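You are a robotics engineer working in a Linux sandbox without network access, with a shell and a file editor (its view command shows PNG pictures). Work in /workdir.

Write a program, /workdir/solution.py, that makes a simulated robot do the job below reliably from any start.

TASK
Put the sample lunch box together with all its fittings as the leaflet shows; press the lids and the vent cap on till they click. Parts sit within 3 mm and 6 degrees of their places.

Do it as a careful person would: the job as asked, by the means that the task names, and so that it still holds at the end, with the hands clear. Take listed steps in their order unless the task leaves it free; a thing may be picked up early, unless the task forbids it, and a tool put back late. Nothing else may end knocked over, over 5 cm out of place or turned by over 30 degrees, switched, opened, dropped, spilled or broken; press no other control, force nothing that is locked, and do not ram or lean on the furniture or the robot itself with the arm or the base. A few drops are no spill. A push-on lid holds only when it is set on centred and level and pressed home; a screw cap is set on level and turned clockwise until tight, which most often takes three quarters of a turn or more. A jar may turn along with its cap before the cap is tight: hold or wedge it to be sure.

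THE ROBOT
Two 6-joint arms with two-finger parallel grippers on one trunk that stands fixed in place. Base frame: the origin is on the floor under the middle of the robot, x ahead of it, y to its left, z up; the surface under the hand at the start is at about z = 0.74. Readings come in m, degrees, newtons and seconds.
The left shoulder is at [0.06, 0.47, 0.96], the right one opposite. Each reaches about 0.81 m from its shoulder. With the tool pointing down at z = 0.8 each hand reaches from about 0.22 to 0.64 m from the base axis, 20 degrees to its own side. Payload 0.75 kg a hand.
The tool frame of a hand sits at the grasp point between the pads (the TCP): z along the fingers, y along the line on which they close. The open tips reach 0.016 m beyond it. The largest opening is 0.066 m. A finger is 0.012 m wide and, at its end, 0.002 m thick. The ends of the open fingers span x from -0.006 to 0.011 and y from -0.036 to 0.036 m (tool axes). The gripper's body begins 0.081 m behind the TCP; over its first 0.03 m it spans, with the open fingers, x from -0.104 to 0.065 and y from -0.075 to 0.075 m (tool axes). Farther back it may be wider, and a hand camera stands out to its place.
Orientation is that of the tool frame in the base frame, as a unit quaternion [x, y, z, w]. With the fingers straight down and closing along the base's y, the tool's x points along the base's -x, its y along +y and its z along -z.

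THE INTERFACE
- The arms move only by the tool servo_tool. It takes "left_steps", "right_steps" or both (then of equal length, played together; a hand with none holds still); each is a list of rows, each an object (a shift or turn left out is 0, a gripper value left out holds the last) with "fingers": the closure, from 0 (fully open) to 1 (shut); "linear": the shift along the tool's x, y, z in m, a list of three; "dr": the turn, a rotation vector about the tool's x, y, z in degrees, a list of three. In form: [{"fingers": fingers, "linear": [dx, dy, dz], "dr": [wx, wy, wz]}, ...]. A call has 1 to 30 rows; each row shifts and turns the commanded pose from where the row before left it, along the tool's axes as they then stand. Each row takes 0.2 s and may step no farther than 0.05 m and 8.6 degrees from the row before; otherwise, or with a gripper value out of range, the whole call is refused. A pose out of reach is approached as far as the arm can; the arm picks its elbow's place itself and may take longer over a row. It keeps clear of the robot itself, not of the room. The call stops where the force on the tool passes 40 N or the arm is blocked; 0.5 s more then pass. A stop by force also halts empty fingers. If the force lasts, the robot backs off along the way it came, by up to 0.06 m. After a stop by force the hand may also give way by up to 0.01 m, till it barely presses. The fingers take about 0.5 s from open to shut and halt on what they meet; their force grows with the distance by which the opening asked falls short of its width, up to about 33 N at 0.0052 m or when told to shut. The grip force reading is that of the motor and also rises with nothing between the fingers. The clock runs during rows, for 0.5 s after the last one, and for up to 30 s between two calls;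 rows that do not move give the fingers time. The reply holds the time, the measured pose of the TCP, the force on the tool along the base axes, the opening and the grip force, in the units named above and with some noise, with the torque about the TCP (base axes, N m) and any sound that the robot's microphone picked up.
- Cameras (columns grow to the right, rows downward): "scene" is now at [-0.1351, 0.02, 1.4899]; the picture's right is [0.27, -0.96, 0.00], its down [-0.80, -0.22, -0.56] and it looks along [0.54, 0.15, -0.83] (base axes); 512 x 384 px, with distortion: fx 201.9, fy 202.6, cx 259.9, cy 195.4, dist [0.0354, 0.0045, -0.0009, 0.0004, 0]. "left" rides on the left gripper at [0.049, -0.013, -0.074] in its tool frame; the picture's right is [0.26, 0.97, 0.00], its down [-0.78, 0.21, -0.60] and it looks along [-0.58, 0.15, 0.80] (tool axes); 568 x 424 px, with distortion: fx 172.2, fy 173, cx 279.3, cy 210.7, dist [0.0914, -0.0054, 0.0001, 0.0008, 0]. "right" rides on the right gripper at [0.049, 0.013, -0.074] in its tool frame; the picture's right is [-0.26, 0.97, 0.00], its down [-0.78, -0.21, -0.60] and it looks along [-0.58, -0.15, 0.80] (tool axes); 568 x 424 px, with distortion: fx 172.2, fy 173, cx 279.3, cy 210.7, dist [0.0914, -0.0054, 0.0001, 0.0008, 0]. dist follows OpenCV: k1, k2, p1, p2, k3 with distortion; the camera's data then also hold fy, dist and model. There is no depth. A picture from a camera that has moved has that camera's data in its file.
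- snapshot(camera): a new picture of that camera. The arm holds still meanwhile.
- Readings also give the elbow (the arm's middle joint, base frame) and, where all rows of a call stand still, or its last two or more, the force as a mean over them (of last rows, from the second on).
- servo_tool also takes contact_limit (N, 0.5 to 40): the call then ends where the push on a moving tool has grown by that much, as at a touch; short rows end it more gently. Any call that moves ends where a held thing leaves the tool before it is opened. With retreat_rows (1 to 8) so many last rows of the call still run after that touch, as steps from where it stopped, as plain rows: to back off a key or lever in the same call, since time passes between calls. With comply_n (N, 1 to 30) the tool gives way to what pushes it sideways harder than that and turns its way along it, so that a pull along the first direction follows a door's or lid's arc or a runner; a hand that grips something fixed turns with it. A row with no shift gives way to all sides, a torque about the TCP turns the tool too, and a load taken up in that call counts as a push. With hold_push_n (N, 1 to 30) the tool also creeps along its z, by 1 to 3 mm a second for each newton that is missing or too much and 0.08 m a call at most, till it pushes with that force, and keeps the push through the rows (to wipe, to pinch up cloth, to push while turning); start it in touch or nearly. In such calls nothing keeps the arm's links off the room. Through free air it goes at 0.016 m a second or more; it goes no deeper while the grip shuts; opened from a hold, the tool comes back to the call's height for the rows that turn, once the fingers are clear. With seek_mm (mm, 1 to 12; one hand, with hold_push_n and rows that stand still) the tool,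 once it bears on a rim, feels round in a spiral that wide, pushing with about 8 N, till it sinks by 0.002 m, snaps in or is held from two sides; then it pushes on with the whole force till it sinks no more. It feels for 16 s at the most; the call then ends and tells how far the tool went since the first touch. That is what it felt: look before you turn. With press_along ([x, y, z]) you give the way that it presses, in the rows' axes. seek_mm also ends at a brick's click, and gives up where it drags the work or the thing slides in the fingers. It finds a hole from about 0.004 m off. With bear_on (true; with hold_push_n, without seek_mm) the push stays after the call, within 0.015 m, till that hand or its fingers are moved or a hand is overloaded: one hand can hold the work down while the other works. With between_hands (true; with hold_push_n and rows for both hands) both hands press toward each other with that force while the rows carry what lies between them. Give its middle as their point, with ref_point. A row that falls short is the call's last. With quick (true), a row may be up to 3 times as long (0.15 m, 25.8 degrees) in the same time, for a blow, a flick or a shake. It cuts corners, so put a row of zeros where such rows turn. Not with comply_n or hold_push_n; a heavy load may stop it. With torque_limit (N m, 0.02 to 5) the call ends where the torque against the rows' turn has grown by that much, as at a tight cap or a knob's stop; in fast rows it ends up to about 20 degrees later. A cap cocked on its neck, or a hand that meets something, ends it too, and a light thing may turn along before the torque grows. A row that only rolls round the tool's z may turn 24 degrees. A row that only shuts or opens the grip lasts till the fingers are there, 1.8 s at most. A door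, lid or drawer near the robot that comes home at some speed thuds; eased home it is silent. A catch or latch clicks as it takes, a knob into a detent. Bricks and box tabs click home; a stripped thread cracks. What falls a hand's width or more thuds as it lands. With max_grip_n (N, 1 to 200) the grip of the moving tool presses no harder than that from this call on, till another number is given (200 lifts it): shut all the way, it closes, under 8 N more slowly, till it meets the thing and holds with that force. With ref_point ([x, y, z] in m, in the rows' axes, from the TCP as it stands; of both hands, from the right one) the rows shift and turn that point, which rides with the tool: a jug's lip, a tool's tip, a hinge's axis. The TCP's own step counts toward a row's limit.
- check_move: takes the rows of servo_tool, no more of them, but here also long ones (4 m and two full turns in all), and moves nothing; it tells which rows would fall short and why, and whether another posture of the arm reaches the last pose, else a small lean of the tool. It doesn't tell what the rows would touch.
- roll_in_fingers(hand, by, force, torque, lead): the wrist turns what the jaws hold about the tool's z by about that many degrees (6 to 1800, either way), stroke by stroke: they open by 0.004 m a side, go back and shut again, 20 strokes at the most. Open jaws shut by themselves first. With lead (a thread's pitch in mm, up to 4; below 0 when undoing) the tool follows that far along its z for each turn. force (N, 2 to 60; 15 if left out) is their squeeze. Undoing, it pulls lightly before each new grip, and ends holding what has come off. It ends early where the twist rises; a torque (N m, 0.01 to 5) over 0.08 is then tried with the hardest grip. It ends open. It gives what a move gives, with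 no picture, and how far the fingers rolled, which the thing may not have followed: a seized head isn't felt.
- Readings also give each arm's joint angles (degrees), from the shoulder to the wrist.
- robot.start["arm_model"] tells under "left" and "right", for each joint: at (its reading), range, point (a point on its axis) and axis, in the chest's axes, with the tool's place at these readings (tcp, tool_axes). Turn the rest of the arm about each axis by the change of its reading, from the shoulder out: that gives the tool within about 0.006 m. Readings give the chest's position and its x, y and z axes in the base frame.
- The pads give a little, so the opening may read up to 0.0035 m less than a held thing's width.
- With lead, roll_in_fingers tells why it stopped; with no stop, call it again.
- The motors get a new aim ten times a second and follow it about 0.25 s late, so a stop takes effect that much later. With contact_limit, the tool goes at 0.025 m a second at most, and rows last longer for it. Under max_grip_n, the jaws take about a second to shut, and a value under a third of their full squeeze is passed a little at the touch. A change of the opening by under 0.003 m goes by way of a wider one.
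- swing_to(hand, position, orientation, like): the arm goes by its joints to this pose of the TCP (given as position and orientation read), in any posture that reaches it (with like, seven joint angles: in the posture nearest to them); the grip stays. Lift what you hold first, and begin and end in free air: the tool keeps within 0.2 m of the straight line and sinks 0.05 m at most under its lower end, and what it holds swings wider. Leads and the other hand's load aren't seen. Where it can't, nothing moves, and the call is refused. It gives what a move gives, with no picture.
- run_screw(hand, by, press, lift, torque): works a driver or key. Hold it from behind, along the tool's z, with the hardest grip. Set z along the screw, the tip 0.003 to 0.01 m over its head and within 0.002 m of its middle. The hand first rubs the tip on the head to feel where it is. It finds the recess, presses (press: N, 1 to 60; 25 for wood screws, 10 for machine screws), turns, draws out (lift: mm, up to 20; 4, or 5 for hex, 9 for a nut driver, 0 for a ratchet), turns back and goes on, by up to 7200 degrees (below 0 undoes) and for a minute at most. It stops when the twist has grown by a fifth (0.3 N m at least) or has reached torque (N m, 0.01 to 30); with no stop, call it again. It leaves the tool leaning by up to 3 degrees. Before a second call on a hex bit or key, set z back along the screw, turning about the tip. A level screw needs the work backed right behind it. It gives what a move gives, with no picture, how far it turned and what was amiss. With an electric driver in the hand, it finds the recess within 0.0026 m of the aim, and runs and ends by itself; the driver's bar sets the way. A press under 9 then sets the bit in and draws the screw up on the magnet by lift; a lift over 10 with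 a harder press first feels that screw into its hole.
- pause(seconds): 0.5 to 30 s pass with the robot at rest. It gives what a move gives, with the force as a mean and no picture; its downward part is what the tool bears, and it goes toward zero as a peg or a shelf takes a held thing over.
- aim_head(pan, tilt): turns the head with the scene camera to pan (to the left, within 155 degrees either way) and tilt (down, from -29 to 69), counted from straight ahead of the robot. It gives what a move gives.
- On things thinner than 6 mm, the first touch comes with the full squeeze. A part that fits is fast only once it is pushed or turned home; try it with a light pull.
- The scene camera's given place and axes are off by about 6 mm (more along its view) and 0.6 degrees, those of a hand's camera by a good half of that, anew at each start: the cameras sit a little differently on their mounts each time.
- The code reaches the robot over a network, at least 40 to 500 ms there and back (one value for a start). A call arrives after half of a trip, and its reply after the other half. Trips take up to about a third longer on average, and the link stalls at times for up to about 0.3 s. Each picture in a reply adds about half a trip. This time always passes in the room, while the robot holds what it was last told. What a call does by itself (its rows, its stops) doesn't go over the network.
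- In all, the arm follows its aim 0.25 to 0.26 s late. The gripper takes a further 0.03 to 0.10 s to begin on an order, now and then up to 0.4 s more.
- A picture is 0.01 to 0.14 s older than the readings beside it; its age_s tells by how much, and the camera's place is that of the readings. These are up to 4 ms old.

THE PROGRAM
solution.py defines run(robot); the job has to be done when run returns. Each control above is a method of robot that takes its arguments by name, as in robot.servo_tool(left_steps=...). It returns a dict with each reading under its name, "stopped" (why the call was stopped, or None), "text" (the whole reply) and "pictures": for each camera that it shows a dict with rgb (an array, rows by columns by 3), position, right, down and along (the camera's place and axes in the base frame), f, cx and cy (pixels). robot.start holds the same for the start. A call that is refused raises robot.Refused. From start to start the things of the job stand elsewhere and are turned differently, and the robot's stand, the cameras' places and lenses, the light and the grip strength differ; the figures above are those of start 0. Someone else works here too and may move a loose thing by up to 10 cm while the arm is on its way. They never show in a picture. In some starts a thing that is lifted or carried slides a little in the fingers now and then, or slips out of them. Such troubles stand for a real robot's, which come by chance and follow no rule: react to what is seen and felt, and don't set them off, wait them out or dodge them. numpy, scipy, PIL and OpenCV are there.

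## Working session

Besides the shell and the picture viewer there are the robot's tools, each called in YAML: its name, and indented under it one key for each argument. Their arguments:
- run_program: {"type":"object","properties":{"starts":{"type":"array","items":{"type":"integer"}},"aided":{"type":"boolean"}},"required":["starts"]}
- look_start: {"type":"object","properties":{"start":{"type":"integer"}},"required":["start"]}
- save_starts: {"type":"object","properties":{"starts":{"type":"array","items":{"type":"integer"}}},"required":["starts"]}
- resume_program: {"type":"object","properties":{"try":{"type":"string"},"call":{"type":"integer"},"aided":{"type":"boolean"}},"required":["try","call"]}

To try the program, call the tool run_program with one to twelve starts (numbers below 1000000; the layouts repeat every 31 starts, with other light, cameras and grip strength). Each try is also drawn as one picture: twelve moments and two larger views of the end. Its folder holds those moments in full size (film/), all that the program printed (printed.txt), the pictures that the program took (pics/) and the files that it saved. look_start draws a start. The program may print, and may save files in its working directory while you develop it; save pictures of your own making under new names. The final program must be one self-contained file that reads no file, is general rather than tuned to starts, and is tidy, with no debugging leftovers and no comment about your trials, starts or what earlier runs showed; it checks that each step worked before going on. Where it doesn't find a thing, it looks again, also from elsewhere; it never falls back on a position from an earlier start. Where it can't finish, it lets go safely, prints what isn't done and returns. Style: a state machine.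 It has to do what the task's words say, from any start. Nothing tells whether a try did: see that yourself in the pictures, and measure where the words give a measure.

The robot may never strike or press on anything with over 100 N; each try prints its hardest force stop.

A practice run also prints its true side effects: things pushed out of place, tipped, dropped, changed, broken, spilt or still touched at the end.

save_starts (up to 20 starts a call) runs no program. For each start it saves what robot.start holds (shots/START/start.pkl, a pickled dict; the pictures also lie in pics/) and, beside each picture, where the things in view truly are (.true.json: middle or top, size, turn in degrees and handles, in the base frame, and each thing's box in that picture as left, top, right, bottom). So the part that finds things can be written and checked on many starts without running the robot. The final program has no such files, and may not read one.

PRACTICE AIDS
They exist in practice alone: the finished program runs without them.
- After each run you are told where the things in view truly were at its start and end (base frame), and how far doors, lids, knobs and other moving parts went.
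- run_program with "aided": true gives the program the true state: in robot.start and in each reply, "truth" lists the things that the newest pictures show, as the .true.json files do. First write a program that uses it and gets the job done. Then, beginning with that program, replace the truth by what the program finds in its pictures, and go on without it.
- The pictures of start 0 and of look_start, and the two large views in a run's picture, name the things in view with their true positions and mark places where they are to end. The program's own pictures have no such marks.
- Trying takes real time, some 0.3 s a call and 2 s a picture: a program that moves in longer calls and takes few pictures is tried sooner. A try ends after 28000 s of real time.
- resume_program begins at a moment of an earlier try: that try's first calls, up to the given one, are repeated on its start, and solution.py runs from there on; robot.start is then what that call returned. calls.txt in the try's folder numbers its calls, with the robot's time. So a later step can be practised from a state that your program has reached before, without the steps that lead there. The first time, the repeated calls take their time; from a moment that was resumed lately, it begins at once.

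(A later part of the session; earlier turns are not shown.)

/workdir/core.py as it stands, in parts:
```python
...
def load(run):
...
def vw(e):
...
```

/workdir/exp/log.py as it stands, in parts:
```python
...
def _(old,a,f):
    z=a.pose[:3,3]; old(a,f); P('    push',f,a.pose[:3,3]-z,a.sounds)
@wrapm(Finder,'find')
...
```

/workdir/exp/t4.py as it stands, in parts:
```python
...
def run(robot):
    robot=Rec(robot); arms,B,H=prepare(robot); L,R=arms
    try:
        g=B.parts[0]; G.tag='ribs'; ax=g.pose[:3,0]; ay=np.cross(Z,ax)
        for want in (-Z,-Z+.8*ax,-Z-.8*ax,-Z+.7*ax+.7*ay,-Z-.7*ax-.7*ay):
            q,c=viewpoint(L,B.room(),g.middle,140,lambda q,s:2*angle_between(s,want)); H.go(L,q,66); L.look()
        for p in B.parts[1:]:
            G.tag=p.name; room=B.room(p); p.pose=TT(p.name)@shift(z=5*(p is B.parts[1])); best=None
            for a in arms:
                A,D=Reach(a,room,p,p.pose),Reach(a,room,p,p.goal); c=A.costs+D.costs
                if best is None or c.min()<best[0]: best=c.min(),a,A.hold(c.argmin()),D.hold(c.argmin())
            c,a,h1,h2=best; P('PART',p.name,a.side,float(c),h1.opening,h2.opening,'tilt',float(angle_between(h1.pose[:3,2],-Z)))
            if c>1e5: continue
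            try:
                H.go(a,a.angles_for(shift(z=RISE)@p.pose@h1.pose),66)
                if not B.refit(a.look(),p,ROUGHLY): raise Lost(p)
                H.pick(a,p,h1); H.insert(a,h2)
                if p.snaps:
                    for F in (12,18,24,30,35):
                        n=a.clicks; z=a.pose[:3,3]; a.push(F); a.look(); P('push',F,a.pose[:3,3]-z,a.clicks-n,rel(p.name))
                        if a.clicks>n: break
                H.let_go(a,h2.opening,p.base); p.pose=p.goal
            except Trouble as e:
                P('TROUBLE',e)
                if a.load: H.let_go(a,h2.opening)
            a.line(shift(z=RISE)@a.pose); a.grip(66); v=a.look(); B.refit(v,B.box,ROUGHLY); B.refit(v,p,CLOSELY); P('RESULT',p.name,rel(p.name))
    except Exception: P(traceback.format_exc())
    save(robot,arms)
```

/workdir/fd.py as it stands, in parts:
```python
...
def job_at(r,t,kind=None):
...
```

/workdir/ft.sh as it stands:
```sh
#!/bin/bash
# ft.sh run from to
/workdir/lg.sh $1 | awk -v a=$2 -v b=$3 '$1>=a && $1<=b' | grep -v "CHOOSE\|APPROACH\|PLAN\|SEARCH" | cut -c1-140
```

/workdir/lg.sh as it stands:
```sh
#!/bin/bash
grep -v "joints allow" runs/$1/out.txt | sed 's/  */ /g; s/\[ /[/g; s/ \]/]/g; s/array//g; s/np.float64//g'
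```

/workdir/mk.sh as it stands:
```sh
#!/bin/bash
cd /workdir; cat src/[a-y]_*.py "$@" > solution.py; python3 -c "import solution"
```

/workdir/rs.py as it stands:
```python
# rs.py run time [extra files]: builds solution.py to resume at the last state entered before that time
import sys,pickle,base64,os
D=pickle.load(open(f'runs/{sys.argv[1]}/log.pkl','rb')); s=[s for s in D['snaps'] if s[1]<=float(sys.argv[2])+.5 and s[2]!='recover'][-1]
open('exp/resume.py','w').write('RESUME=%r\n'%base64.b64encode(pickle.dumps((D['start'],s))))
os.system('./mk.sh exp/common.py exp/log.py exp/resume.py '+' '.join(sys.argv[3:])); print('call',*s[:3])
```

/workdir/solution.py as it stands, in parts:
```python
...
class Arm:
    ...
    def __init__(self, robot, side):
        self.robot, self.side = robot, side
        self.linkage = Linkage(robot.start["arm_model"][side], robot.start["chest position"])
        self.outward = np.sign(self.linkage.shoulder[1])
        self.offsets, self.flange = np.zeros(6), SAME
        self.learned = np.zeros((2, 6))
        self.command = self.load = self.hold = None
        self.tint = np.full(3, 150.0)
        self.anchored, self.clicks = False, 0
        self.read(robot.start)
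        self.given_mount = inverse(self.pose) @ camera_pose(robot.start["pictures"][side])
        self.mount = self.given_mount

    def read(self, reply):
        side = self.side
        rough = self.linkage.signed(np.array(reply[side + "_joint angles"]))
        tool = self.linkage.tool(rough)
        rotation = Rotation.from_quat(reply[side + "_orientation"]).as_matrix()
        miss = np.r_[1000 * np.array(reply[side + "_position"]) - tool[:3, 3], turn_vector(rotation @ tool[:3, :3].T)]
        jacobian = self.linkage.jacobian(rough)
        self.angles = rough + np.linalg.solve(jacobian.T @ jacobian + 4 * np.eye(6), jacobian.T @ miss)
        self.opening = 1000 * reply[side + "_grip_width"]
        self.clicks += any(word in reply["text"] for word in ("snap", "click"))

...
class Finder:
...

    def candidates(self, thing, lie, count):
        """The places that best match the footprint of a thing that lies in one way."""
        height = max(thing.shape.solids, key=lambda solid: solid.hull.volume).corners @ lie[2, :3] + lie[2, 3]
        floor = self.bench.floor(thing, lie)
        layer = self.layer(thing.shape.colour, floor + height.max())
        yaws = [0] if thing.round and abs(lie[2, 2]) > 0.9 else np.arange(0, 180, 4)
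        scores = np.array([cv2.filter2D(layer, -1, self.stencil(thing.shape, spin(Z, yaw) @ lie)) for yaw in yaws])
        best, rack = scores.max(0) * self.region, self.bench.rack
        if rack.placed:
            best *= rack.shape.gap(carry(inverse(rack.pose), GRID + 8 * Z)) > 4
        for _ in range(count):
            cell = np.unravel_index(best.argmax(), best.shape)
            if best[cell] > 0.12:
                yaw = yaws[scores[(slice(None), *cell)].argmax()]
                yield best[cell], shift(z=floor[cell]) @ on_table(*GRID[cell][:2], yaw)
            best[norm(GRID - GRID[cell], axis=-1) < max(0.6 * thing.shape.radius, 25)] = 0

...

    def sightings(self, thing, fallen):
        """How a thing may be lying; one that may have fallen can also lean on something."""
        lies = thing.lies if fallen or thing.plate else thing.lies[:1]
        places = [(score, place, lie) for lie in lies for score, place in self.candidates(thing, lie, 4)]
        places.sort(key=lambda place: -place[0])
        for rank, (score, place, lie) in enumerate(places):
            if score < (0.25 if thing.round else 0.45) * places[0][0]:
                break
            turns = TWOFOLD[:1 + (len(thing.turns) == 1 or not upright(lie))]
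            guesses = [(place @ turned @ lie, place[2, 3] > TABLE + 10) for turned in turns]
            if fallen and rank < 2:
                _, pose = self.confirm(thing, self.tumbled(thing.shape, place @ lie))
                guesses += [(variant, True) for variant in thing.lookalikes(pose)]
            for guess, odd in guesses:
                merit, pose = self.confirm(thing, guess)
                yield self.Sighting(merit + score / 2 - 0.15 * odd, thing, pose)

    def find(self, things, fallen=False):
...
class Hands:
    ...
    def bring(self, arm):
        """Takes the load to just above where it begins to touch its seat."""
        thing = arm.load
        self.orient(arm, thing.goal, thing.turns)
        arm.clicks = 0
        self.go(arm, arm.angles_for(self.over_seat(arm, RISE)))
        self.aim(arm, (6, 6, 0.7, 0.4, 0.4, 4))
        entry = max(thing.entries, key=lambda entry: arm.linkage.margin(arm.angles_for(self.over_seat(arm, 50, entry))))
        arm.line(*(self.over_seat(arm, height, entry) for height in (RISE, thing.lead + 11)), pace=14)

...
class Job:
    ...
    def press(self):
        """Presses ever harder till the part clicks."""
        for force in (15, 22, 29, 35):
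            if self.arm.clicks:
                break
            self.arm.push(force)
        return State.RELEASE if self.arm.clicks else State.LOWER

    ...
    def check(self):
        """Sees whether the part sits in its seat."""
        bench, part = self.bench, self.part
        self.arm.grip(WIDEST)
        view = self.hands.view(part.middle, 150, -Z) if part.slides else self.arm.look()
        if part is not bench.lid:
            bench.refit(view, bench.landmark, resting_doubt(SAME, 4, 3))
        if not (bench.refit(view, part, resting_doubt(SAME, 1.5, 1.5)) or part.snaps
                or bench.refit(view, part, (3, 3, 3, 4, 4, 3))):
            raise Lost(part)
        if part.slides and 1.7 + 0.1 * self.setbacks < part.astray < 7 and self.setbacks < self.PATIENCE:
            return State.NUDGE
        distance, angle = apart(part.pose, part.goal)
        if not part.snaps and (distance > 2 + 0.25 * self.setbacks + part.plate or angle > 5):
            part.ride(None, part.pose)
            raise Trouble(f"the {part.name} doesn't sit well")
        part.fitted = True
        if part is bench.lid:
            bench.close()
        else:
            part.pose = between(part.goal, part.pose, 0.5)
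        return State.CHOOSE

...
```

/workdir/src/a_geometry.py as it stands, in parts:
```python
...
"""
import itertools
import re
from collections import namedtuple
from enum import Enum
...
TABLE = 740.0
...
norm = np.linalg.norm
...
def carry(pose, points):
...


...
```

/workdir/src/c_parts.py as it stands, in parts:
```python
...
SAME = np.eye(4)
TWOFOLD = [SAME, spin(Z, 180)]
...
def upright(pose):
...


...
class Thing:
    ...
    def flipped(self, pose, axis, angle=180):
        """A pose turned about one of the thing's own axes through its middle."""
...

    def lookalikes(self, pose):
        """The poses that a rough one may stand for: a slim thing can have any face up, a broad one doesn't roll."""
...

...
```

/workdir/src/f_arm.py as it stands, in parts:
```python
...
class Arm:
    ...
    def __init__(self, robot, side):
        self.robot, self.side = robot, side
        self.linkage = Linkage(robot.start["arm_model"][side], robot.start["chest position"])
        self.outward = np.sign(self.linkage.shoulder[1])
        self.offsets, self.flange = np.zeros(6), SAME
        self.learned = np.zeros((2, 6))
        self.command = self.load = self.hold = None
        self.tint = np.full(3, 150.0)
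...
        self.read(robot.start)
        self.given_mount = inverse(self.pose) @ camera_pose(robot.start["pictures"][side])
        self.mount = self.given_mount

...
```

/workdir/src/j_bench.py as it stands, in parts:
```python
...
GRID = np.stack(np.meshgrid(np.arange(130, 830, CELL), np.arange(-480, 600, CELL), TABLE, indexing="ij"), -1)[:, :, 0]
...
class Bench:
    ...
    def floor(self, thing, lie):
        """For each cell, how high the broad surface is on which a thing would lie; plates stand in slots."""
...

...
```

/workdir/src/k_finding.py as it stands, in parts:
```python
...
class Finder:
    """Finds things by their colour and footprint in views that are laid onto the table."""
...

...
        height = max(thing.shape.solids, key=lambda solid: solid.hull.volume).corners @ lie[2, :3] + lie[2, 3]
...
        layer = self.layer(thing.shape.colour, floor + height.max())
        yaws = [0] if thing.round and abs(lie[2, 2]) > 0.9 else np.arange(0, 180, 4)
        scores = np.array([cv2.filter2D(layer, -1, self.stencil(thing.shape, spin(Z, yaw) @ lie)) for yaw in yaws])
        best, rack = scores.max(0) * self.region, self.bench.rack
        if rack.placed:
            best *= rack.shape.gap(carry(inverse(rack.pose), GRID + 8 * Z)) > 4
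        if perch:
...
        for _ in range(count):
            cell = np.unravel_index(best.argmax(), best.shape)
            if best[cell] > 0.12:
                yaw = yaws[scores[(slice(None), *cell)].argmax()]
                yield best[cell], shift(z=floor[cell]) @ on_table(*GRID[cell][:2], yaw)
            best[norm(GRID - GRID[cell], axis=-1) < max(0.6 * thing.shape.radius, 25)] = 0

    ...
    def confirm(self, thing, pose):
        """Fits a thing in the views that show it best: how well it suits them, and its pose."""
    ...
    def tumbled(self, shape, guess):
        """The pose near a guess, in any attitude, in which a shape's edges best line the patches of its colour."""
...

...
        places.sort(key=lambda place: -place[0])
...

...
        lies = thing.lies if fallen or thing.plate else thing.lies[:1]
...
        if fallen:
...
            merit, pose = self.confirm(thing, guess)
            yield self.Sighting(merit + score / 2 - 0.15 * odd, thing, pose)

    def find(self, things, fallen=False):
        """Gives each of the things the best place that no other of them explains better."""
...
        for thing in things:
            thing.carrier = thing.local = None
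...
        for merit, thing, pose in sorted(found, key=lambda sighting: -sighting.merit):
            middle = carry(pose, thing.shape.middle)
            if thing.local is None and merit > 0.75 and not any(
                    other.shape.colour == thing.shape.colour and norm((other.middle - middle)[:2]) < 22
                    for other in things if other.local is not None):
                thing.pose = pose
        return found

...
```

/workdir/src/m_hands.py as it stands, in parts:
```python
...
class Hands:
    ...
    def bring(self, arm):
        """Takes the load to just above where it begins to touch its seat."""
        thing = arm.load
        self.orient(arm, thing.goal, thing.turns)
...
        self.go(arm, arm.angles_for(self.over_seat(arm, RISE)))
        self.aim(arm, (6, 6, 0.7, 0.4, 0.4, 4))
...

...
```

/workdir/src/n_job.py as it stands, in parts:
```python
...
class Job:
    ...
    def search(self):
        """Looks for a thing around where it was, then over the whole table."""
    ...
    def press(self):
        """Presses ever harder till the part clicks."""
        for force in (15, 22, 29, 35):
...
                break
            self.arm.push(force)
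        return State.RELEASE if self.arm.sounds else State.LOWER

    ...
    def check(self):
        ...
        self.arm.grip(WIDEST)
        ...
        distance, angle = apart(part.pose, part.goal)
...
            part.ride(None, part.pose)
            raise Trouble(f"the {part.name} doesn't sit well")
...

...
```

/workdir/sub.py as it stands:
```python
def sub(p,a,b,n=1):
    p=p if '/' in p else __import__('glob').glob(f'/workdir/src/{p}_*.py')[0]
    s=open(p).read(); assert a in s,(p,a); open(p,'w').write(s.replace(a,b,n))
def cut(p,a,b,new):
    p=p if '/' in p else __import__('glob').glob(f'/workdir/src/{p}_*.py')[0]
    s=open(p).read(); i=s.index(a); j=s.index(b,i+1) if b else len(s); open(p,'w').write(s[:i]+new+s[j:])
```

```bash
cd /workdir && cp -r src old/src_034 && cat > e.py <<'E'
from sub import *
sub('k','''    def candidates(self, thing, lie, count):
        """The places that best match the footprint of a thing that lies in one way."""
''','''    def candidates(self, thing, lie, count, perch=0):
        """The places that best match the footprint of a thing that lies in one way, or is perched on the box."""
''')
sub('k','''        floor = self.bench.floor(thing, lie)
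''','''        floor = np.maximum(self.bench.floor(thing, lie), perch)
''')
sub('k','''        for _ in range(count):
            cell =''','''        if perch:
            best *= (floor == perch) & (norm(GRID - self.bench.box.pose[:3, 3], axis=-1) < 130)
        for _ in range(count):
            cell =''')
sub('k','''        places = [(score, place, lie) for lie in lies for score, place in self.candidates(thing, lie, 4)]
        places.sort(key=lambda place: -place[0])
        for rank, (score, place, lie) in enumerate(places):
            if score < (0.25 if thing.round else 0.45) * places[0][0]:
                break
            turns = TWOFOLD[:1 + (len(thing.turns) == 1 or not upright(lie))]
            guesses = [(place @ turned @ lie, place[2, 3] > TABLE + 10) for turned in turns]
            if fallen and rank < 2:
                _, pose = self.confirm(thing, self.tumbled(thing.shape, place @ lie))
                guesses += [(variant, True) for variant in thing.lookalikes(pose)]
            for guess, odd in guesses:
                merit, pose = self.confirm(thing, guess)
                yield self.Sighting(merit + score / 2 - 0.15 * odd, thing, pose)
''','''        places = self.ranked(thing, lies, 4, [0])
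        guesses = [(score, place @ turned @ lie, place[2, 3] > TABLE + 10) for score, place, lie in places
                   for turned in TWOFOLD[:1 + (len(thing.turns) == 1 or not upright(lie))]]
        if fallen:
            starts = places[:2] + self.ranked(thing, lies, 1, [25, 50])[:1]
            rough = [(score, self.tumbled(thing.shape, place @ lie)) for score, place, lie in starts]
            for score, pose in rough + [(0, before)] * (before is not None):
                guesses += [(score, variant, True) for variant in thing.lookalikes(self.confirm(thing, pose)[1])]
        for score, guess, odd in guesses:
            merit, pose = self.confirm(thing, guess)
            yield self.Sighting(merit + score / 2 - 0.15 * odd, thing, pose)
''')
sub('k','''    def sightings(self, thing, fallen):
        """How a thing may be lying; one that may have fallen can also lean on something."""
''','''    def ranked(self, thing, lies, count, perches):
        """The candidates that are worth a closer look, the best first, each with its lie."""
        places = [(score, place, lie) for lie, perch in itertools.product(lies, perches)
                  for score, place in self.candidates(thing, lie, count, perch)]
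        places.sort(key=lambda place: -place[0])
        return [place for place in places if place[0] >= (0.25 if thing.round else 0.45) * places[0][0]]

    def sightings(self, thing, fallen, before):
        """How a thing may be lying; one that may have fallen can also lean on something, as it may have before."""
''')
sub('k','''        for thing in things:
            thing.carrier = thing.local = None
        found = [sighting for thing in things for sighting in self.sightings(thing, fallen)]
''','''        before = {thing: thing.pose for thing in things if thing.placed}
        for thing in things:
            thing.carrier = thing.local = None
        found = [sighting for thing in things for sighting in self.sightings(thing, fallen, before.get(thing))]
''')
sub('a','import itertools\n','import itertools\nimport re\n')
sub('f','self.anchored, self.clicks = False, 0','self.anchored, self.sounds = False, []')
sub('f','''self.clicks += any(word in reply["text"] for word in ("snap", "click"))''','''self.sounds += re.findall(r"\\b(snap|click|pop)\\b", reply["text"])''')
sub('m','arm.clicks = 0','arm.sounds.clear()')
sub('n','if self.arm.clicks:','if self.arm.sounds:')
sub('n','if self.arm.clicks else','if self.arm.sounds else')
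sub('n','''        if not part.snaps and (distance > 2 + 0.25 * self.setbacks + part.plate or angle > 5):
''','''        askew = distance > 2 + 0.25 * self.setbacks + part.plate or angle > 5
        if self.arm.sounds[-1] == "pop" if part.snaps else askew:
''')
sub('exp/log.py','a.clicks','a.sounds')
E
python3 e.py && grep -n "clicks" src/* exp/common.py exp/log.py exp/drop.py; (OMP_NUM_THREADS=1 timeout 570 python3 fd.py 028 029 034 > v/after.txt 2>&1); wc -l v/after.txt; cat > cmp.py <<'E'
import re,numpy as np
def rd(f):
    D={}
    for l in open(f):
        m=re.match(r'(\S+ #\d+ [a-z ]+ t\d+) \[ ?(\d*)[^\]]*\] ?(?:tilt (\d+) e\[(.*?)\])?.* (\d+)s',l)
        if m: D[m[1]]=(m[2],m[3] and int(m[3]),m[4] and round(float(np.linalg.norm(list(map(float,m[4].split()))))),int(m[5]))
    return D
A,B=rd('v/before.txt'),rd('v/after.txt'); print(len(A),len(B),sum(a[3] for a in A.values()),sum(a[3] for a in B.values()))
for k in B:
    a,b=A.get(k),B[k]
    if not a or (a[1] is None)!=(b[1] is None) or a[1] is not None and (abs(a[1]-b[1])>8 or abs(a[2]-b[2])>2): print(k,a,b)
E
python3 cmp.py
```

```text
src/n_job.py:209:        """Presses ever harder till the part clicks."""
66 v/after.txt
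66 66 397 577
2888 #99 cutlery rest t0 ('61', None, None, 5) ('61', 0, 3, 9)
```

```bash
cd /workdir && grep "rest" v/before.txt | cut -c1-100; echo; grep "rest" v/after.txt | cut -c1-100; cat > e.py <<'E'
from fd import *
r='034_start138'; L=load(r)
for T,k,ii,rad in ((661,'search',(75,76),170),(711,'inspect',(85,86,87),50)):
    j,t=job_at(r,T,k); g=j.part; c=1000*np.array(L[76]['truth']['cutlery rest']['centre']); print(g.middle-c)
    F=Finder(j.bench,[vw(L[i]) for i in ii],g.middle,rad); S=F.find([g],True)
    for s in S: print('%.2f'%s.merit,carry(s.pose,g.shape.middle)-c,s.pose[2,:3])
    for p in (0,25,50): print(p,[(round(float(s),2),q[:3,3]-c) for s,q in F.candidates(g,SAME,2,p)] if not setattr(g,'local',None) else 0)
E
OMP_NUM_THREADS=1 python3 e.py
```

```text
2880 #180 cutlery rest t0 [150 137 94 117] tilt 0 e[0.7 0.5 0.4] 6s
2881 #105 cutlery rest t5 [135 158 91 109] tilt 6 e[2. 4.3 0.8] 5s
2884 #88 cutlery rest t0 [25 27 29 13] 4s
2888 #99 cutlery rest t0 [61 60 71 59] 5s
2890 #113 cutlery rest t0 [160 69 82 62] tilt 0 e[-2.8 -0.5 0.2] 6s
2891 #87 cutlery rest t11 [141 124 113 104] tilt 0 e[-1.5 -4.9 -4.1] 5s
34128 #100 cutlery rest t0 [151 52 113 52] tilt 0 e[-5.7 5.5 1. ] 6s
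34128 #104 cutlery rest t0 [157 142 115 51] tilt 0 e[-5.7 6.1 0.9] 5s
34138 #76 cutlery rest t10 [51 32 71 56] 9s
34143 #77 cutlery rest t9 [68 78 46 56] tilt 12 e[-17. 1.1 -17.4] 5s

2880 #180 cutlery rest t0 [150 94 91 137] tilt 0 e[0.7 0.5 0.4] 10s
2881 #105 cutlery rest t5 [135 91 88 158] tilt 6 e[2. 4.3 0.8] 9s
2884 #88 cutlery rest t0 [25 29 25 27] 7s
2888 #99 cutlery rest t0 [61 71 34 56] tilt 0 e[-0.6 -2.7 2. ] 9s
2890 #113 cutlery rest t0 [160 82 105 69] tilt 0 e[-2.8 -0.5 0.2] 7s
2891 #87 cutlery rest t11 [141 113 79 124] tilt 0 e[-1.5 -4.9 -4.1] 9s
34128 #100 cutlery rest t0 [151 113 82 52] tilt 0 e[-5.7 5.5 1. ] 7s
34128 #104 cutlery rest t0 [157 115 91 142] tilt 0 e[-5.7 6.1 0.9] 7s
34138 #76 cutlery rest t10 [51 71 47 21] 8s
34143 #77 cutlery rest t9 [68 46 21 33] tilt 12 e[-17. 1.1 -17.4] 8s
[ -6.5 -16.5  43.4]
0.51 [ 24.3  47.2 -49. ] [-0.  0.  1.]
0.72 [ 14.  -33.4 -49.1] [ 0. -0.  1.]
0.48 [-33.2  69.2 -52.2] [-0. -0.  1.]
0.22 [ 37.7 105.3 -51.9] [-0.  0.  1.]
0.32 [ 27.9  60.9 -24.5] [0.1 0.  1. ]
0.57 [ 30.8   2.9 -24. ] [0.1 0.  1. ]
0.66 [21.4  2.9 -8.1] [ 0.3 -0.   1. ]
0.30 [ -7.5 -18.9  43.9] [-0.  0.  1.]
0 [(0.33, array([ 25.,  47., -54.])), (0.24, array([ 15., -33., -54.]))]
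25 [(0.39, array([  1.,   1., -32.])), (0.37, array([  1.,  59., -32.]))]
50 [(0.53, array([-1., -1., -7.])), (0.41, array([-3., 61., -7.]))]
[-4.3 -1.1 -0.4]
0.40 [-11.2  48.2 -49. ] [ 0. -0.  1.]
0.51 [  1.  -21.2 -48.9] [-0.  0.  1.]
0.36 [-13.9  32.4 -13.4] [-0.2 -0.1  1. ]
0.45 [-16.8   0.2 -24.2] [ 0.2 -0.1  1. ]
0.52 [-18.4  -0.4 -16.5] [0.2 0.2 1. ]
1.03 [-4.1 -0.3  0.1] [0.2 0.  1. ]
0 [(0.18, array([-11.,  47., -54.])), (0.15, array([ -1., -19., -54.]))]
25 [(0.27, array([ -1.,  47., -32.])), (0.24, array([  5., -19., -32.]))]
50 [(0.37, array([-7.,  9., -7.])), (0.23, array([ -1., -49.,  -7.]))]
```

```bash
cd /workdir && cat > e.py <<'E'
from sub import *
sub('k','''            rough = [(score, self.tumbled(thing.shape, place @ lie)) for score, place, lie in starts]
            for score, pose in rough + [(0, before)] * (before is not None):
                guesses += [(score, variant, True) for variant in thing.lookalikes(self.confirm(thing, pose)[1])]
''','''            rough = [(score, self.leaning(thing, place @ lie)) for score, place, lie in starts]
            if before is not None:
                rough.append((0, before))
            guesses += [(score, variant, True) for score, pose in rough for variant in thing.lookalikes(pose)]
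''')
sub('k','''    def ranked(self''','''    def leaning(self, thing, guess):
        """The best pose of a thing that doesn't lie level near a guess."""
        tilted = [thing.flipped(guess, axis @ guess[:3, :3], 8) for axis in (X, Y, -X, -Y)]
        return max((self.confirm(thing, pose) for pose in (self.tumbled(thing.shape, guess), *tilted)),
                   key=lambda confirmed: confirmed[0])[1]

    def ranked(self''')
E
python3 e.py; (OMP_NUM_THREADS=1 timeout 575 python3 fd.py 028 029 034 > v/after.txt 2>&1); python3 cmp.py; grep "rest" v/after.txt | cut -c1-100
```

```text
66 66 397 660
2881 #119 spoon t11 ('102', 0, 9, 16) ('102', 10, 4, 26)
2888 #99 cutlery rest t0 ('61', None, None, 5) ('61', 0, 4, 13)
2890 #63 purple pot t90 ('112', 0, 3, 4) ('112', 104, 4, 7)
29112 #119 fork t117 ('98', 19, 4, 20) ('98', 108, 5, 25)
34138 #76 cutlery rest t10 ('51', None, None, 9) ('51', 11, 4, 12)
34143 #77 cutlery rest t9 ('68', 12, 24, 5) ('68', 10, 5, 12)
2880 #180 cutlery rest t0 [150 94 91 137] tilt 0 e[0.7 0.5 0.4] 15s
2881 #105 cutlery rest t5 [135 91 88 158] tilt 6 e[2. 4.3 0.8] 12s
2884 #88 cutlery rest t0 [25 29 25 11] 9s
2888 #99 cutlery rest t0 [61 71 34 56] tilt 0 e[-0.8 -3. 1.7] 13s
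2890 #113 cutlery rest t0 [160 82 105 147] tilt 0 e[-2.8 -0.5 0.2] 9s
2891 #87 cutlery rest t11 [141 113 79 123] tilt 0 e[-1.5 -4.9 -4.1] 12s
34128 #100 cutlery rest t0 [151 113 82 136] tilt 0 e[-5.7 5.5 1. ] 11s
34128 #104 cutlery rest t0 [157 115 91 142] tilt 0 e[-5.7 6.1 0.9] 11s
34138 #76 cutlery rest t10 [51 71 47 21] tilt 11 e[-3.4 -1.1 -0.5] 12s
34143 #77 cutlery rest t9 [68 46 21 33] tilt 10 e[4.5 1.9 0.6] 12s
```

```bash
cd /workdir && for f in runs/02[2-79]*/out.txt runs/034*/out.txt; do awk -v f=$f '/^ *[0-9]+ PLAN /{p=$3" "$4" "$5} /^ *[0-9]+ [A-Z_]+$/{s=$2} /left the tool/{print substr(f,6,12),$1,p,s}' $f; done; python3 rs.py 034_start138 661
```

```text
022_start5/o 189 grooved divider  PICK
023_start11/ 440 cutlery rest  BRING
023_start14/ 272 grooved divider  PICK
023_start5/o 397 orange pot lid BRING
025_start17/ 279 grooved divider  PICK
025_start20/ 797 box lid  PICK
029_start112 877 fork   BRING
034_start128 944 cutlery rest  PICK
034_start128 991 cutlery rest  PICK
034_start138 630 cutlery rest  BRING
034_start143 654 cutlery rest  BRING
call 315 632.4 search
```

```bash
cd /workdir && ./ft.sh 034_start128 900 992 | grep -v loose | tail -22; ./ft.sh 034_start143 600 655 | grep -v loose | tail -12;  ./ft.sh 034_start138 590 631 | grep "route\|grip\|line"
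```

```text
922 route DIRECT left 3.34 open 66 at [0. 0. 7.3] tilt 19.98
932 fit#97 cutlery rest 0.98 373 d [0.1 1. -0.7 0.2 0. 0.1] err [-5. 5.7 0.3] tilt 0
932 PICK
935 line dz -53 miss [0.7 -0.7 -0.6] w 65.9
935 fit#98 cutlery rest 0.94 396 d [0.2 -0.4 -0.8 0.3 -0. -0.] err [-4.8 5.4 0.2] tilt 0
936 grip 66.00 -> 65.90 0.10
939 line dz -17 miss [1.4 -0.6 1.2] w 65.9
942 grip 0.00 -> 55.30 21.70
944 TEXT stopped in row 7 (left hand): the held thing left the tool; the commanded pose is now the measured one
944 RECOVER !! the left arm was halted
947 grip 66.00 -> 65.80 0.00
966 find#100 cutlery rest [151. 114. 82. 52.] err [-5.7 5.5 1.] up [0. 0. 1.] tilt 0
966 route DIRECT left 3.51 open 66 at [0. 0. 7.3] tilt 19.84
978 fit#101 cutlery rest 0.98 381 d [0.3 0.3 -0.6 0.2 0. 0.] err [-5.4 5.8 0.4] tilt 0
978 PICK
981 line dz -53 miss [2.1 -0.4 2.3] w 65.8
981 fit#102 cutlery rest 0.94 406 d [0.1 -0.3 -0.8 0.3 -0. -0.1] err [-5.3 5.5 0.2] tilt 0
983 grip 66.00 -> 65.80 0.00
985 line dz -20 miss [-0.4 0.4 -0.7] w 65.8
988 grip 0.00 -> 55.30 20.80
991 TEXT stopped in row 8 (left hand): the held thing left the tool; the commanded pose is now the measured one
991 RECOVER !! the left arm was halted
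633 fit#73 cutlery rest 0.95 311 d [-1.4 0.1 0.4 0.1 0. 0.] err [2.9 2.3 1.4] tilt 0
633 PICK
636 line dz -51 miss [-0.2 0.1 -0.4] w 65.8
636 fit#74 cutlery rest 0.96 321 d [-0.2 -0.3 0.1 0.2 -0. -0.] err [2.7 1.9 1.1] tilt 0
638 grip 66.00 -> 65.80 0.10
640 line dz -18 miss [0.4 -0.2 0.5] w 65.8
643 grip 0.00 -> 55.10 27.80
645 line dz 70 miss [-1.1 0.1 -1.3] w 55.1
645 fit#75 cutlery rest tight 0.82 294 d [-0. 0.4 -0. 0.2 0.2 0.1] err [2.7 2.5 0.7] tilt 0
645 BRING
654 TEXT stopped in row 30 (left hand): the held thing left the tool; the commanded pose is now the measured one
654 RECOVER !! the left arm was halted
595 grip 46.00 -> 46.00 0.00
597 line dz 70 miss [0.1 0.4 0.5] w 46.0
598 grip 66.00 -> 65.70 0.00
598 route DIRECT left 2.88 open 66 at [0. 0. 7.3] tilt 19.77
617 line dz -50 miss [1.2 -0.1 1.5] w 66.1
618 grip 66.00 -> 66.10 0.00
620 line dz -19 miss [0.2 -0.3 0.5] w 66.1
623 grip 0.00 -> 55.10 29.20
625 line dz 70 miss [-1.3 0.1 -1.6] w 55.1
```

resume_program:
  try: "034_start138"
  call: 315
  aided: true

```text
start 138: the program ran to its end; ended at 1007 s after 192 calls; force stops 0; side effects: none; picture: runs/035_start138/film.png
truly, at the start (base frame, m): sample lunch box middle [0.48, 0.01, 0.771], turned -90.0 degrees; grooved divider middle [0.64, 0.242, 0.744], turned -120.0 degrees; short divider middle [0.322, 0.192, 0.762], turned -97.0 degrees; orange sauce pot middle [0.49, -0.212, 0.754], turned 146.0 degrees; purple sauce pot middle [0.318, -0.219, 0.754], turned -18.0 degrees; cutlery rest middle [0.5, 0.281, 0.744], turned -65.0 degrees; thick spoon middle [0.316, 0.028, 0.746], turned -84.0 degrees; thick fork middle [0.374, 0.021, 0.746], turned -79.0 degrees; orange pot lid middle [0.569, -0.175, 0.746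], turned -173.0 degrees; purple pot lid middle [0.402, -0.163, 0.746], turned -97.0 degrees; lunch box lid middle [0.62, 0.01, 0.757], turned -90.0 degrees; vent cap middle [0.409, -0.252, 0.748], turned 44.0 degrees; divider holder middle [0.344, 0.19, 0.748], turned -97.0 degrees; two numeral middle [0.385, -0.317, 0.78], turned -90.0 degrees; seven numeral middle [0.385, -0.373, 0.78], turned -90.0 degrees; yuan sign middle [0.465, -0.317, 0.78], turned -90.0 degrees
truly, at the end (base frame, m): sample lunch box middle [0.484, 0.015, 0.771], turned -88.0 degrees; grooved divider middle [0.484, 0.01, 0.761], turned 2.0 degrees; orange sauce pot middle [0.456, -0.036, 0.758], turned -44.0 degrees; cutlery rest middle [0.484, 0.015, 0.783], turned -88.0 degrees; thick spoon middle [0.471, 0.013, 0.789], turned -88.0 degrees; thick fork middle [0.497, 0.015, 0.789], turned -88.0 degrees; orange pot lid middle [0.456, -0.036, 0.77], turned 150.0 degrees; purple pot lid middle [0.514, -0.035, 0.77], turned -35.0 degrees; lunch box lid middle [0.484, 0.015, 0.813], turned -88.0 degrees; vent cap middle [0.484, 0.015, 0.83], turned -83.0 degrees; seven numeral middle [0.385, -0.373, 0.78], turned -90.0 degrees; numeral rail middle [0.35, -0.56, 0.758], turned -90.0 degrees; nine numeral middle [0.465, -0.373, 0.78], turned -90.0 degrees; two numeral middle [0.385, -0.317, 0.78], turned -90.0 degrees; yellow pane middle [0.531, 0.555, 0.811], turned -90.0 degrees; lantern roof middle [0.405, 0.61, 0.775], turned -90.0 degrees
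The lunch box is put together.
```

```bash
cd /workdir && cat > e.py <<'E'
import glob,re,numpy as np,collections
D=collections.defaultdict(list)
for f in sorted(glob.glob('runs/02[2-79]*/out.txt')+glob.glob('runs/034*/out.txt')):
    p=None;last=None;tilt=0
    for l in open(f):
        l=re.sub(' +',' ',l)
        m=re.match(r' ?\d+ PLAN (.*)',l)
        if m: p=m[1].strip().replace('orange ','').replace('purple ','')
        m=re.search(r'route .* tilt (\S+)',l)
        if m: tilt=float(m[1])
        m=re.search(r'grip 0.00 -> (\S+) (\S+)',l)
        if m and float(m[1])>1: last=[float(m[1]),float(m[2]),round(tilt),0,f[5:17]]; D[p].append(last)
        if 'left the tool' in l: last[3]=1
for p,v in D.items():
    F=np.array([x[1] for x in v]); print(p,len(v),np.percentile(F,[0,10,50,90]),[x[:3] for x in v if x[3]])
print(sorted((x[1],x[0],x[2],x[3]) for x in D['cutlery rest']))
E
python3 e.py
```

```text
grooved divider 151 [20.7 22.3 32.7 33.3] [[33.6, 32.6, 6], [33.8, 21.1, 16], [33.7, 32.4, 2]]
short divider 75 [20.8  23.28 32.7  33.3 ] []
pot 181 [20.6 23.5 32.7 33.3] []
pot lid 199 [20.2  23.38 32.7  33.3 ] [[39.3, 32.9, 5]]
cutlery rest 89 [20.5  23.04 32.7  33.4 ] [[55.0, 33.3, 0], [55.3, 21.7, 20], [55.3, 20.8, 20], [55.1, 29.2, 20], [55.1, 27.8, 0]]
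spoon 114 [20.8  24.03 32.7  33.2 ] []
fork 134 [20.7  23.83 32.7  33.3 ] [[11.7, 33.0, 5]]
box lid 79 [20.6  23.   32.8  33.32] [[41.0, 33.1, 35]]
vent cap 74 [20.8  23.38 32.7  33.17] []
[(20.5, 55.2, 20, 0), (20.8, 55.3, 20, 1), (20.9, 55.2, 5, 0), (21.1, 55.3, 20, 0), (21.5, 55.2, 30, 0), (21.7, 55.3, 20, 1), (22.1, 55.4, 15, 0), (22.2, 55.3, 20, 0), (22.4, 55.3, 0, 0), (23.2, 55.3, 15, 0), (23.3, 55.3, 10, 0), (23.4, 55.3, 20, 0), (23.7, 55.2, 20, 0), (23.7, 55.3, 25, 0), (23.8, 55.2, 20, 0), (23.9, 55.2, 25, 0), (24.1, 55.3, 15, 0), (24.4, 55.3, 0, 0), (24.4, 55.3, 10, 0), (24.8, 55.6, 0, 0), (25.1, 55.3, 0, 0), (27.5, 55.1, 10, 0), (27.7, 55.2, 10, 0), (27.8, 55.1, 0, 1), (28.1, 55.1, 5, 0), (28.1, 55.1, 10, 0), (28.2, 55.2, 15, 0), (28.5, 55.2, 5, 0), (29.2, 55.1, 20, 1), (29.7, 55.2, 0, 0), (29.9, 55.1, 20, 0), (30.1, 55.1, 20, 0), (30.9, 55.3, 0, 0), (31.6, 55.0, 10, 0), (31.6, 55.1, 15, 0), (32.0, 54.9, 10, 0), (32.2, 55.2, 35, 0), (32.4, 55.1, 0, 0), (32.4, 55.2, 0, 0), (32.4, 55.2, 20, 0), (32.5, 55.1, 15, 0), (32.6, 54.9, 0, 0), (32.6, 55.0, 5, 0), (32.6, 55.0, 10, 0), (32.7, 55.0, 0, 0), (32.7, 55.0, 0, 0), (32.7, 55.1, 5, 0), (32.7, 55.2, 10, 0), (32.8, 54.9, 0, 0), (32.8, 54.9, 5, 0), (32.8, 55.0, 0, 0), (32.8, 55.0, 15, 0), (32.8, 55.0, 15, 0), (32.8, 55.1, 0, 0), (32.8, 55.1, 20, 0), (32.8, 55.1, 25, 0), (32.8, 55.2, 10, 0), (32.8, 55.2, 10, 0), (32.9, 55.1, 20, 0), (32.9, 55.1, 20, 0), (32.9, 55.1, 25, 0), (32.9, 55.1, 25, 0), (32.9, 55.2, 10, 0), (32.9, 55.2, 25, 0), (33.0, 55.1, 15, 0), (33.0, 55.2, 0, 0), (33.1, 51.1, 0, 0), (33.1, 54.9, 5, 0), (33.1, 55.1, 0, 0), (33.1, 55.1, 10, 0), (33.1, 55.2, 15, 0), (33.1, 55.2, 15, 0), (33.2, 54.9, 5, 0), (33.2, 55.0, 10, 0), (33.2, 55.0, 15, 0), (33.2, 55.1, 5, 0), (33.2, 55.1, 10, 0), (33.2, 55.2, 15, 0),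 (33.3, 55.0, 0, 1), (33.4, 55.1, 5, 0), (33.4, 55.1, 10, 0), (33.4, 55.1, 10, 0), (33.4, 55.1, 15, 0), (33.4, 55.1, 20, 0), (33.4, 55.2, 0, 0), (33.4, 55.2, 15, 0), (33.4, 55.2, 25, 0), (33.4, 55.2, 25, 0), (33.6, 55.2, 25, 0)]
```

```bash
cd /workdir && cat exp/drop.py dr.sh; ./mk.sh exp/common.py exp/log.py exp/drop.py
```

```text
DROPPED=set(); RNG=None
SKIP=('grooved divider','short divider'); NODROP=('box lid',); MODES=('natural','box','side','over')
@wrapm(Job,'choose')
def _(old,j):
    for p in j.bench.parts: p.fitted|=p.name in SKIP
    return old(j)
@wrapm(Job,'finish')
def _(old,j):
    r=old(j)
    if j.part is None or any(a.load for a in j.arms): return r
    P('  !! RECOVERY GAVE UP',j.part.name); j.part.fitted=True; j.missing=None
    for p in j.bench.parts: p.fitted|=p.base is j.part
    return State.CHOOSE
@wrapm(Job,'pick')
def _(old,j):
    global RNG
    r=old(j); a,t=j.arm,j.part
    if RNG is None: RNG=np.random.default_rng(int(abs(1e4*j.robot.start['left_position'][0])))
    if t.name in DROPPED or t.name in NODROP: return r
    DROPPED.add(t.name); mode=MODES[RNG.integers(2 if t.name=='cutlery rest' else len(MODES))]
    tilt={'natural':RNG.uniform(5,30),'box':RNG.uniform(0,20),'side':90,'over':135}[mode]; room=j.bench.room()
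    if mode=='natural': at=t.middle
    elif mode=='box': at=carry(j.bench.box.pose,[RNG.uniform(-110,110),RNG.uniform(-80,80),max(t.seat[2,3]+RISE+t.shape.middle[2],95)])
    else: at=next(Planner(j.arms,j.bench,t).spots(t.grounded(SAME)))[:3,3]
    rot=Rotation.random(20000,1).as_matrix(); rot=rot[abs(angle_between(rot[:,2],t.pose[2,:3])-tilt)<8]
    for h in range(0,200,10):
        poses=np.array([shift(*at+h*Z)@pose_of(R,0)@shift(*-t.shape.middle)@inverse(t.local) for R in rot])
        c=strain(a,poses)+abs(a.angles_for(poses)[:,3])/10+np.where(room.clearance(shift(z=-12)@poses,j.hands.hull(a,60))==7,0,np.inf)
        if np.isfinite(c.min()): break
    else: return r
    j.hands.go(a,a.angles_for(poses[c.argmin()])); P('  TEXT DROP',t.name,mode,float(tilt),h); a.grip(a.hold.width+12)
    raise Halted('dropped')
#!/bin/bash
# summary of drop runs
for d in /workdir/runs/$1_*; do echo "== $(basename $d)"; /workdir/lg.sh $(basename $d) | python3 -c "
import sys,re
o='';n=0
for l in sys.stdin:
    m=re.search(r'(\d+) TEXT DROP (.*)',l)
    if m: o+='\n'+m[1]+' '+m[2]+': ';n=0
    m=re.search(r'find#(\d+) \D+ \[(.*?)\](?: err (.*) up \[\S+ \S+ (\S+)\] tilt (\d+))?',l)
    if m and n<${2:-1}: n+=1;o+='#%s %s e%s up%s t%s '%(m[1],m[2].split()[:2],m[3],m[4],m[5])
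    m=re.search(r'route (\w\w)',l)
    if m and m[1]!='DI': o+=m[1]+' '
    if 'RECOVER ' in l: o+='!'
    m=re.search(r'RESULT (.*) True tries (\d+) (\[.*?\]) (\S+) (\S+)',l)
    if m: o+=' OK '+m[3]+m[5]+' '
    if 'GAVE UP' in l: o+=' GAVEUP '
    if 'Error' in l: o+=l
print(o.replace(chr(39),''))
"; done
```

```bash
cd /workdir && ls && cat mk.sh && cat exp/drop.py && cat dr.sh && wc -l src/*.py solution.py && cat ev.py
```

```text
ba.py
ba2.py
bundle.py
bx.py
cal.py
ck.py
cmp.py
cols.py
core.py
det.py
dr.sh
e.py
ev.py
exp
fd.py
fitarm.py
fitbox.py
fitbox2.py
fitfing.py
fitfing2.py
fitshape.py
fric.py
ft.sh
geo.py
leaf.py
lf.py
lg.sh
lint.py
lr.py
mk.sh
mont.py
ms.py
ms2.py
off.py
old
pics
q.py
refit.py
reg.py
rs.py
runs
shots
show.py
sl.py
sl2.py
sm.sh
solution.py
src
st.py
st2.py
st3.py
st4.py
st5.py
start0
sub.py
t.py
t2.py
t3.py
t4.py
t5.py
t6.py
tab.py
tp.py
up.py
v
zd.py
zs.py
#!/bin/bash
cd /workdir; cat src/[a-y]_*.py "$@" > solution.py; python3 -c "import solution"

DROPPED=set(); RNG=None
SKIP=('grooved divider','short divider'); NODROP=('box lid',); MODES=('natural','box','side','over')
@wrapm(Job,'choose')
def _(old,j):
    for p in j.bench.parts: p.fitted|=p.name in SKIP
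    return old(j)
@wrapm(Job,'finish')
def _(old,j):
    r=old(j)
    if j.part is None or any(a.load for a in j.arms): return r
    P('  !! RECOVERY GAVE UP',j.part.name); j.part.fitted=True; j.missing=None
    for p in j.bench.parts: p.fitted|=p.base is j.part
    return State.CHOOSE
@wrapm(Job,'pick')
def _(old,j):
    global RNG
    r=old(j); a,t=j.arm,j.part
    if RNG is None: RNG=np.random.default_rng(int(abs(1e4*j.robot.start['left_position'][0])))
    if t.name in DROPPED or t.name in NODROP: return r
    DROPPED.add(t.name); mode=MODES[RNG.integers(2 if t.name=='cutlery rest' else len(MODES))]
    tilt={'natural':RNG.uniform(5,30),'box':RNG.uniform(0,20),'side':90,'over':135}[mode]; room=j.bench.room()
    if mode=='natural': at=t.middle
    elif mode=='box': at=carry(j.bench.box.pose,[RNG.uniform(-110,110),RNG.uniform(-80,80),max(t.seat[2,3]+RISE+t.shape.middle[2],95)])
    else: at=next(Planner(j.arms,j.bench,t).spots(t.grounded(SAME)))[:3,3]
    rot=Rotation.random(20000,1).as_matrix(); rot=rot[abs(angle_between(rot[:,2],t.pose[2,:3])-tilt)<8]
    for h in range(0,200,10):
        poses=np.array([shift(*at+h*Z)@pose_of(R,0)@shift(*-t.shape.middle)@inverse(t.local) for R in rot])
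        c=strain(a,poses)+abs(a.angles_for(poses)[:,3])/10+np.where(room.clearance(shift(z=-12)@poses,j.hands.hull(a,60))==7,0,np.inf)
        if np.isfinite(c.min()): break
    else: return r
    j.hands.go(a,a.angles_for(poses[c.argmin()])); P('  TEXT DROP',t.name,mode,float(tilt),h); a.grip(a.hold.width+12)
    raise Halted('dropped')
#!/bin/bash
# summary of drop runs
for d in /workdir/runs/$1_*; do echo "== $(basename $d)"; /workdir/lg.sh $(basename $d) | python3 -c "
import sys,re
o='';n=0
for l in sys.stdin:
    m=re.search(r'(\d+) TEXT DROP (.*)',l)
    if m: o+='\n'+m[1]+' '+m[2]+': ';n=0
    m=re.search(r'find#(\d+) \D+ \[(.*?)\](?: err (.*) up \[\S+ \S+ (\S+)\] tilt (\d+))?',l)
    if m and n<${2:-1}: n+=1;o+='#%s %s e%s up%s t%s '%(m[1],m[2].split()[:2],m[3],m[4],m[5])
    m=re.search(r'route (\w\w)',l)
    if m and m[1]!='DI': o+=m[1]+' '
    if 'RECOVER ' in l: o+='!'
    m=re.search(r'RESULT (.*) True tries (\d+) (\[.*?\]) (\S+) (\S+)',l)
    if m: o+=' OK '+m[3]+m[5]+' '
    if 'GAVE UP' in l: o+=' GAVEUP '
    if 'Error' in l: o+=l
print(o.replace(chr(39),''))
"; done
   112 src/a_geometry.py
   118 src/b_shapes.py
   279 src/c_parts.py
   233 src/d_vision.py
    69 src/e_kinematics.py
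   176 src/f_arm.py
    54 src/g_room.py
    47 src/h_calibration.py
   209 src/i_planning.py
    73 src/j_bench.py
   257 src/k_finding.py
   279 src/m_hands.py
   290 src/n_job.py
  2338 solution.py
  4534 total
import sys,numpy as np
# start, box x y yaw, grooved x y, rest x y, spoon x y, fork x y, orange lid x y, purple lid x y
N=[(5.5,0),(0,0),(0,-13.6),(0,13.6),(51,-29),(51,29)]
for l in sys.stdin:
    v=list(map(float,l.split())); a=np.radians(v[3]); R=np.array([[np.cos(a),np.sin(a)],[-np.sin(a),np.cos(a)]])
    p=(np.reshape(v[4:],(-1,2))-v[1:3])@R.T; e=np.linalg.norm(p-N,axis=1); r=np.linalg.norm(p[2:4]-p[1]-N[2:4],axis=1)
    print(int(v[0]),e.round(1),'cutlery from rest',r.round(1))
```

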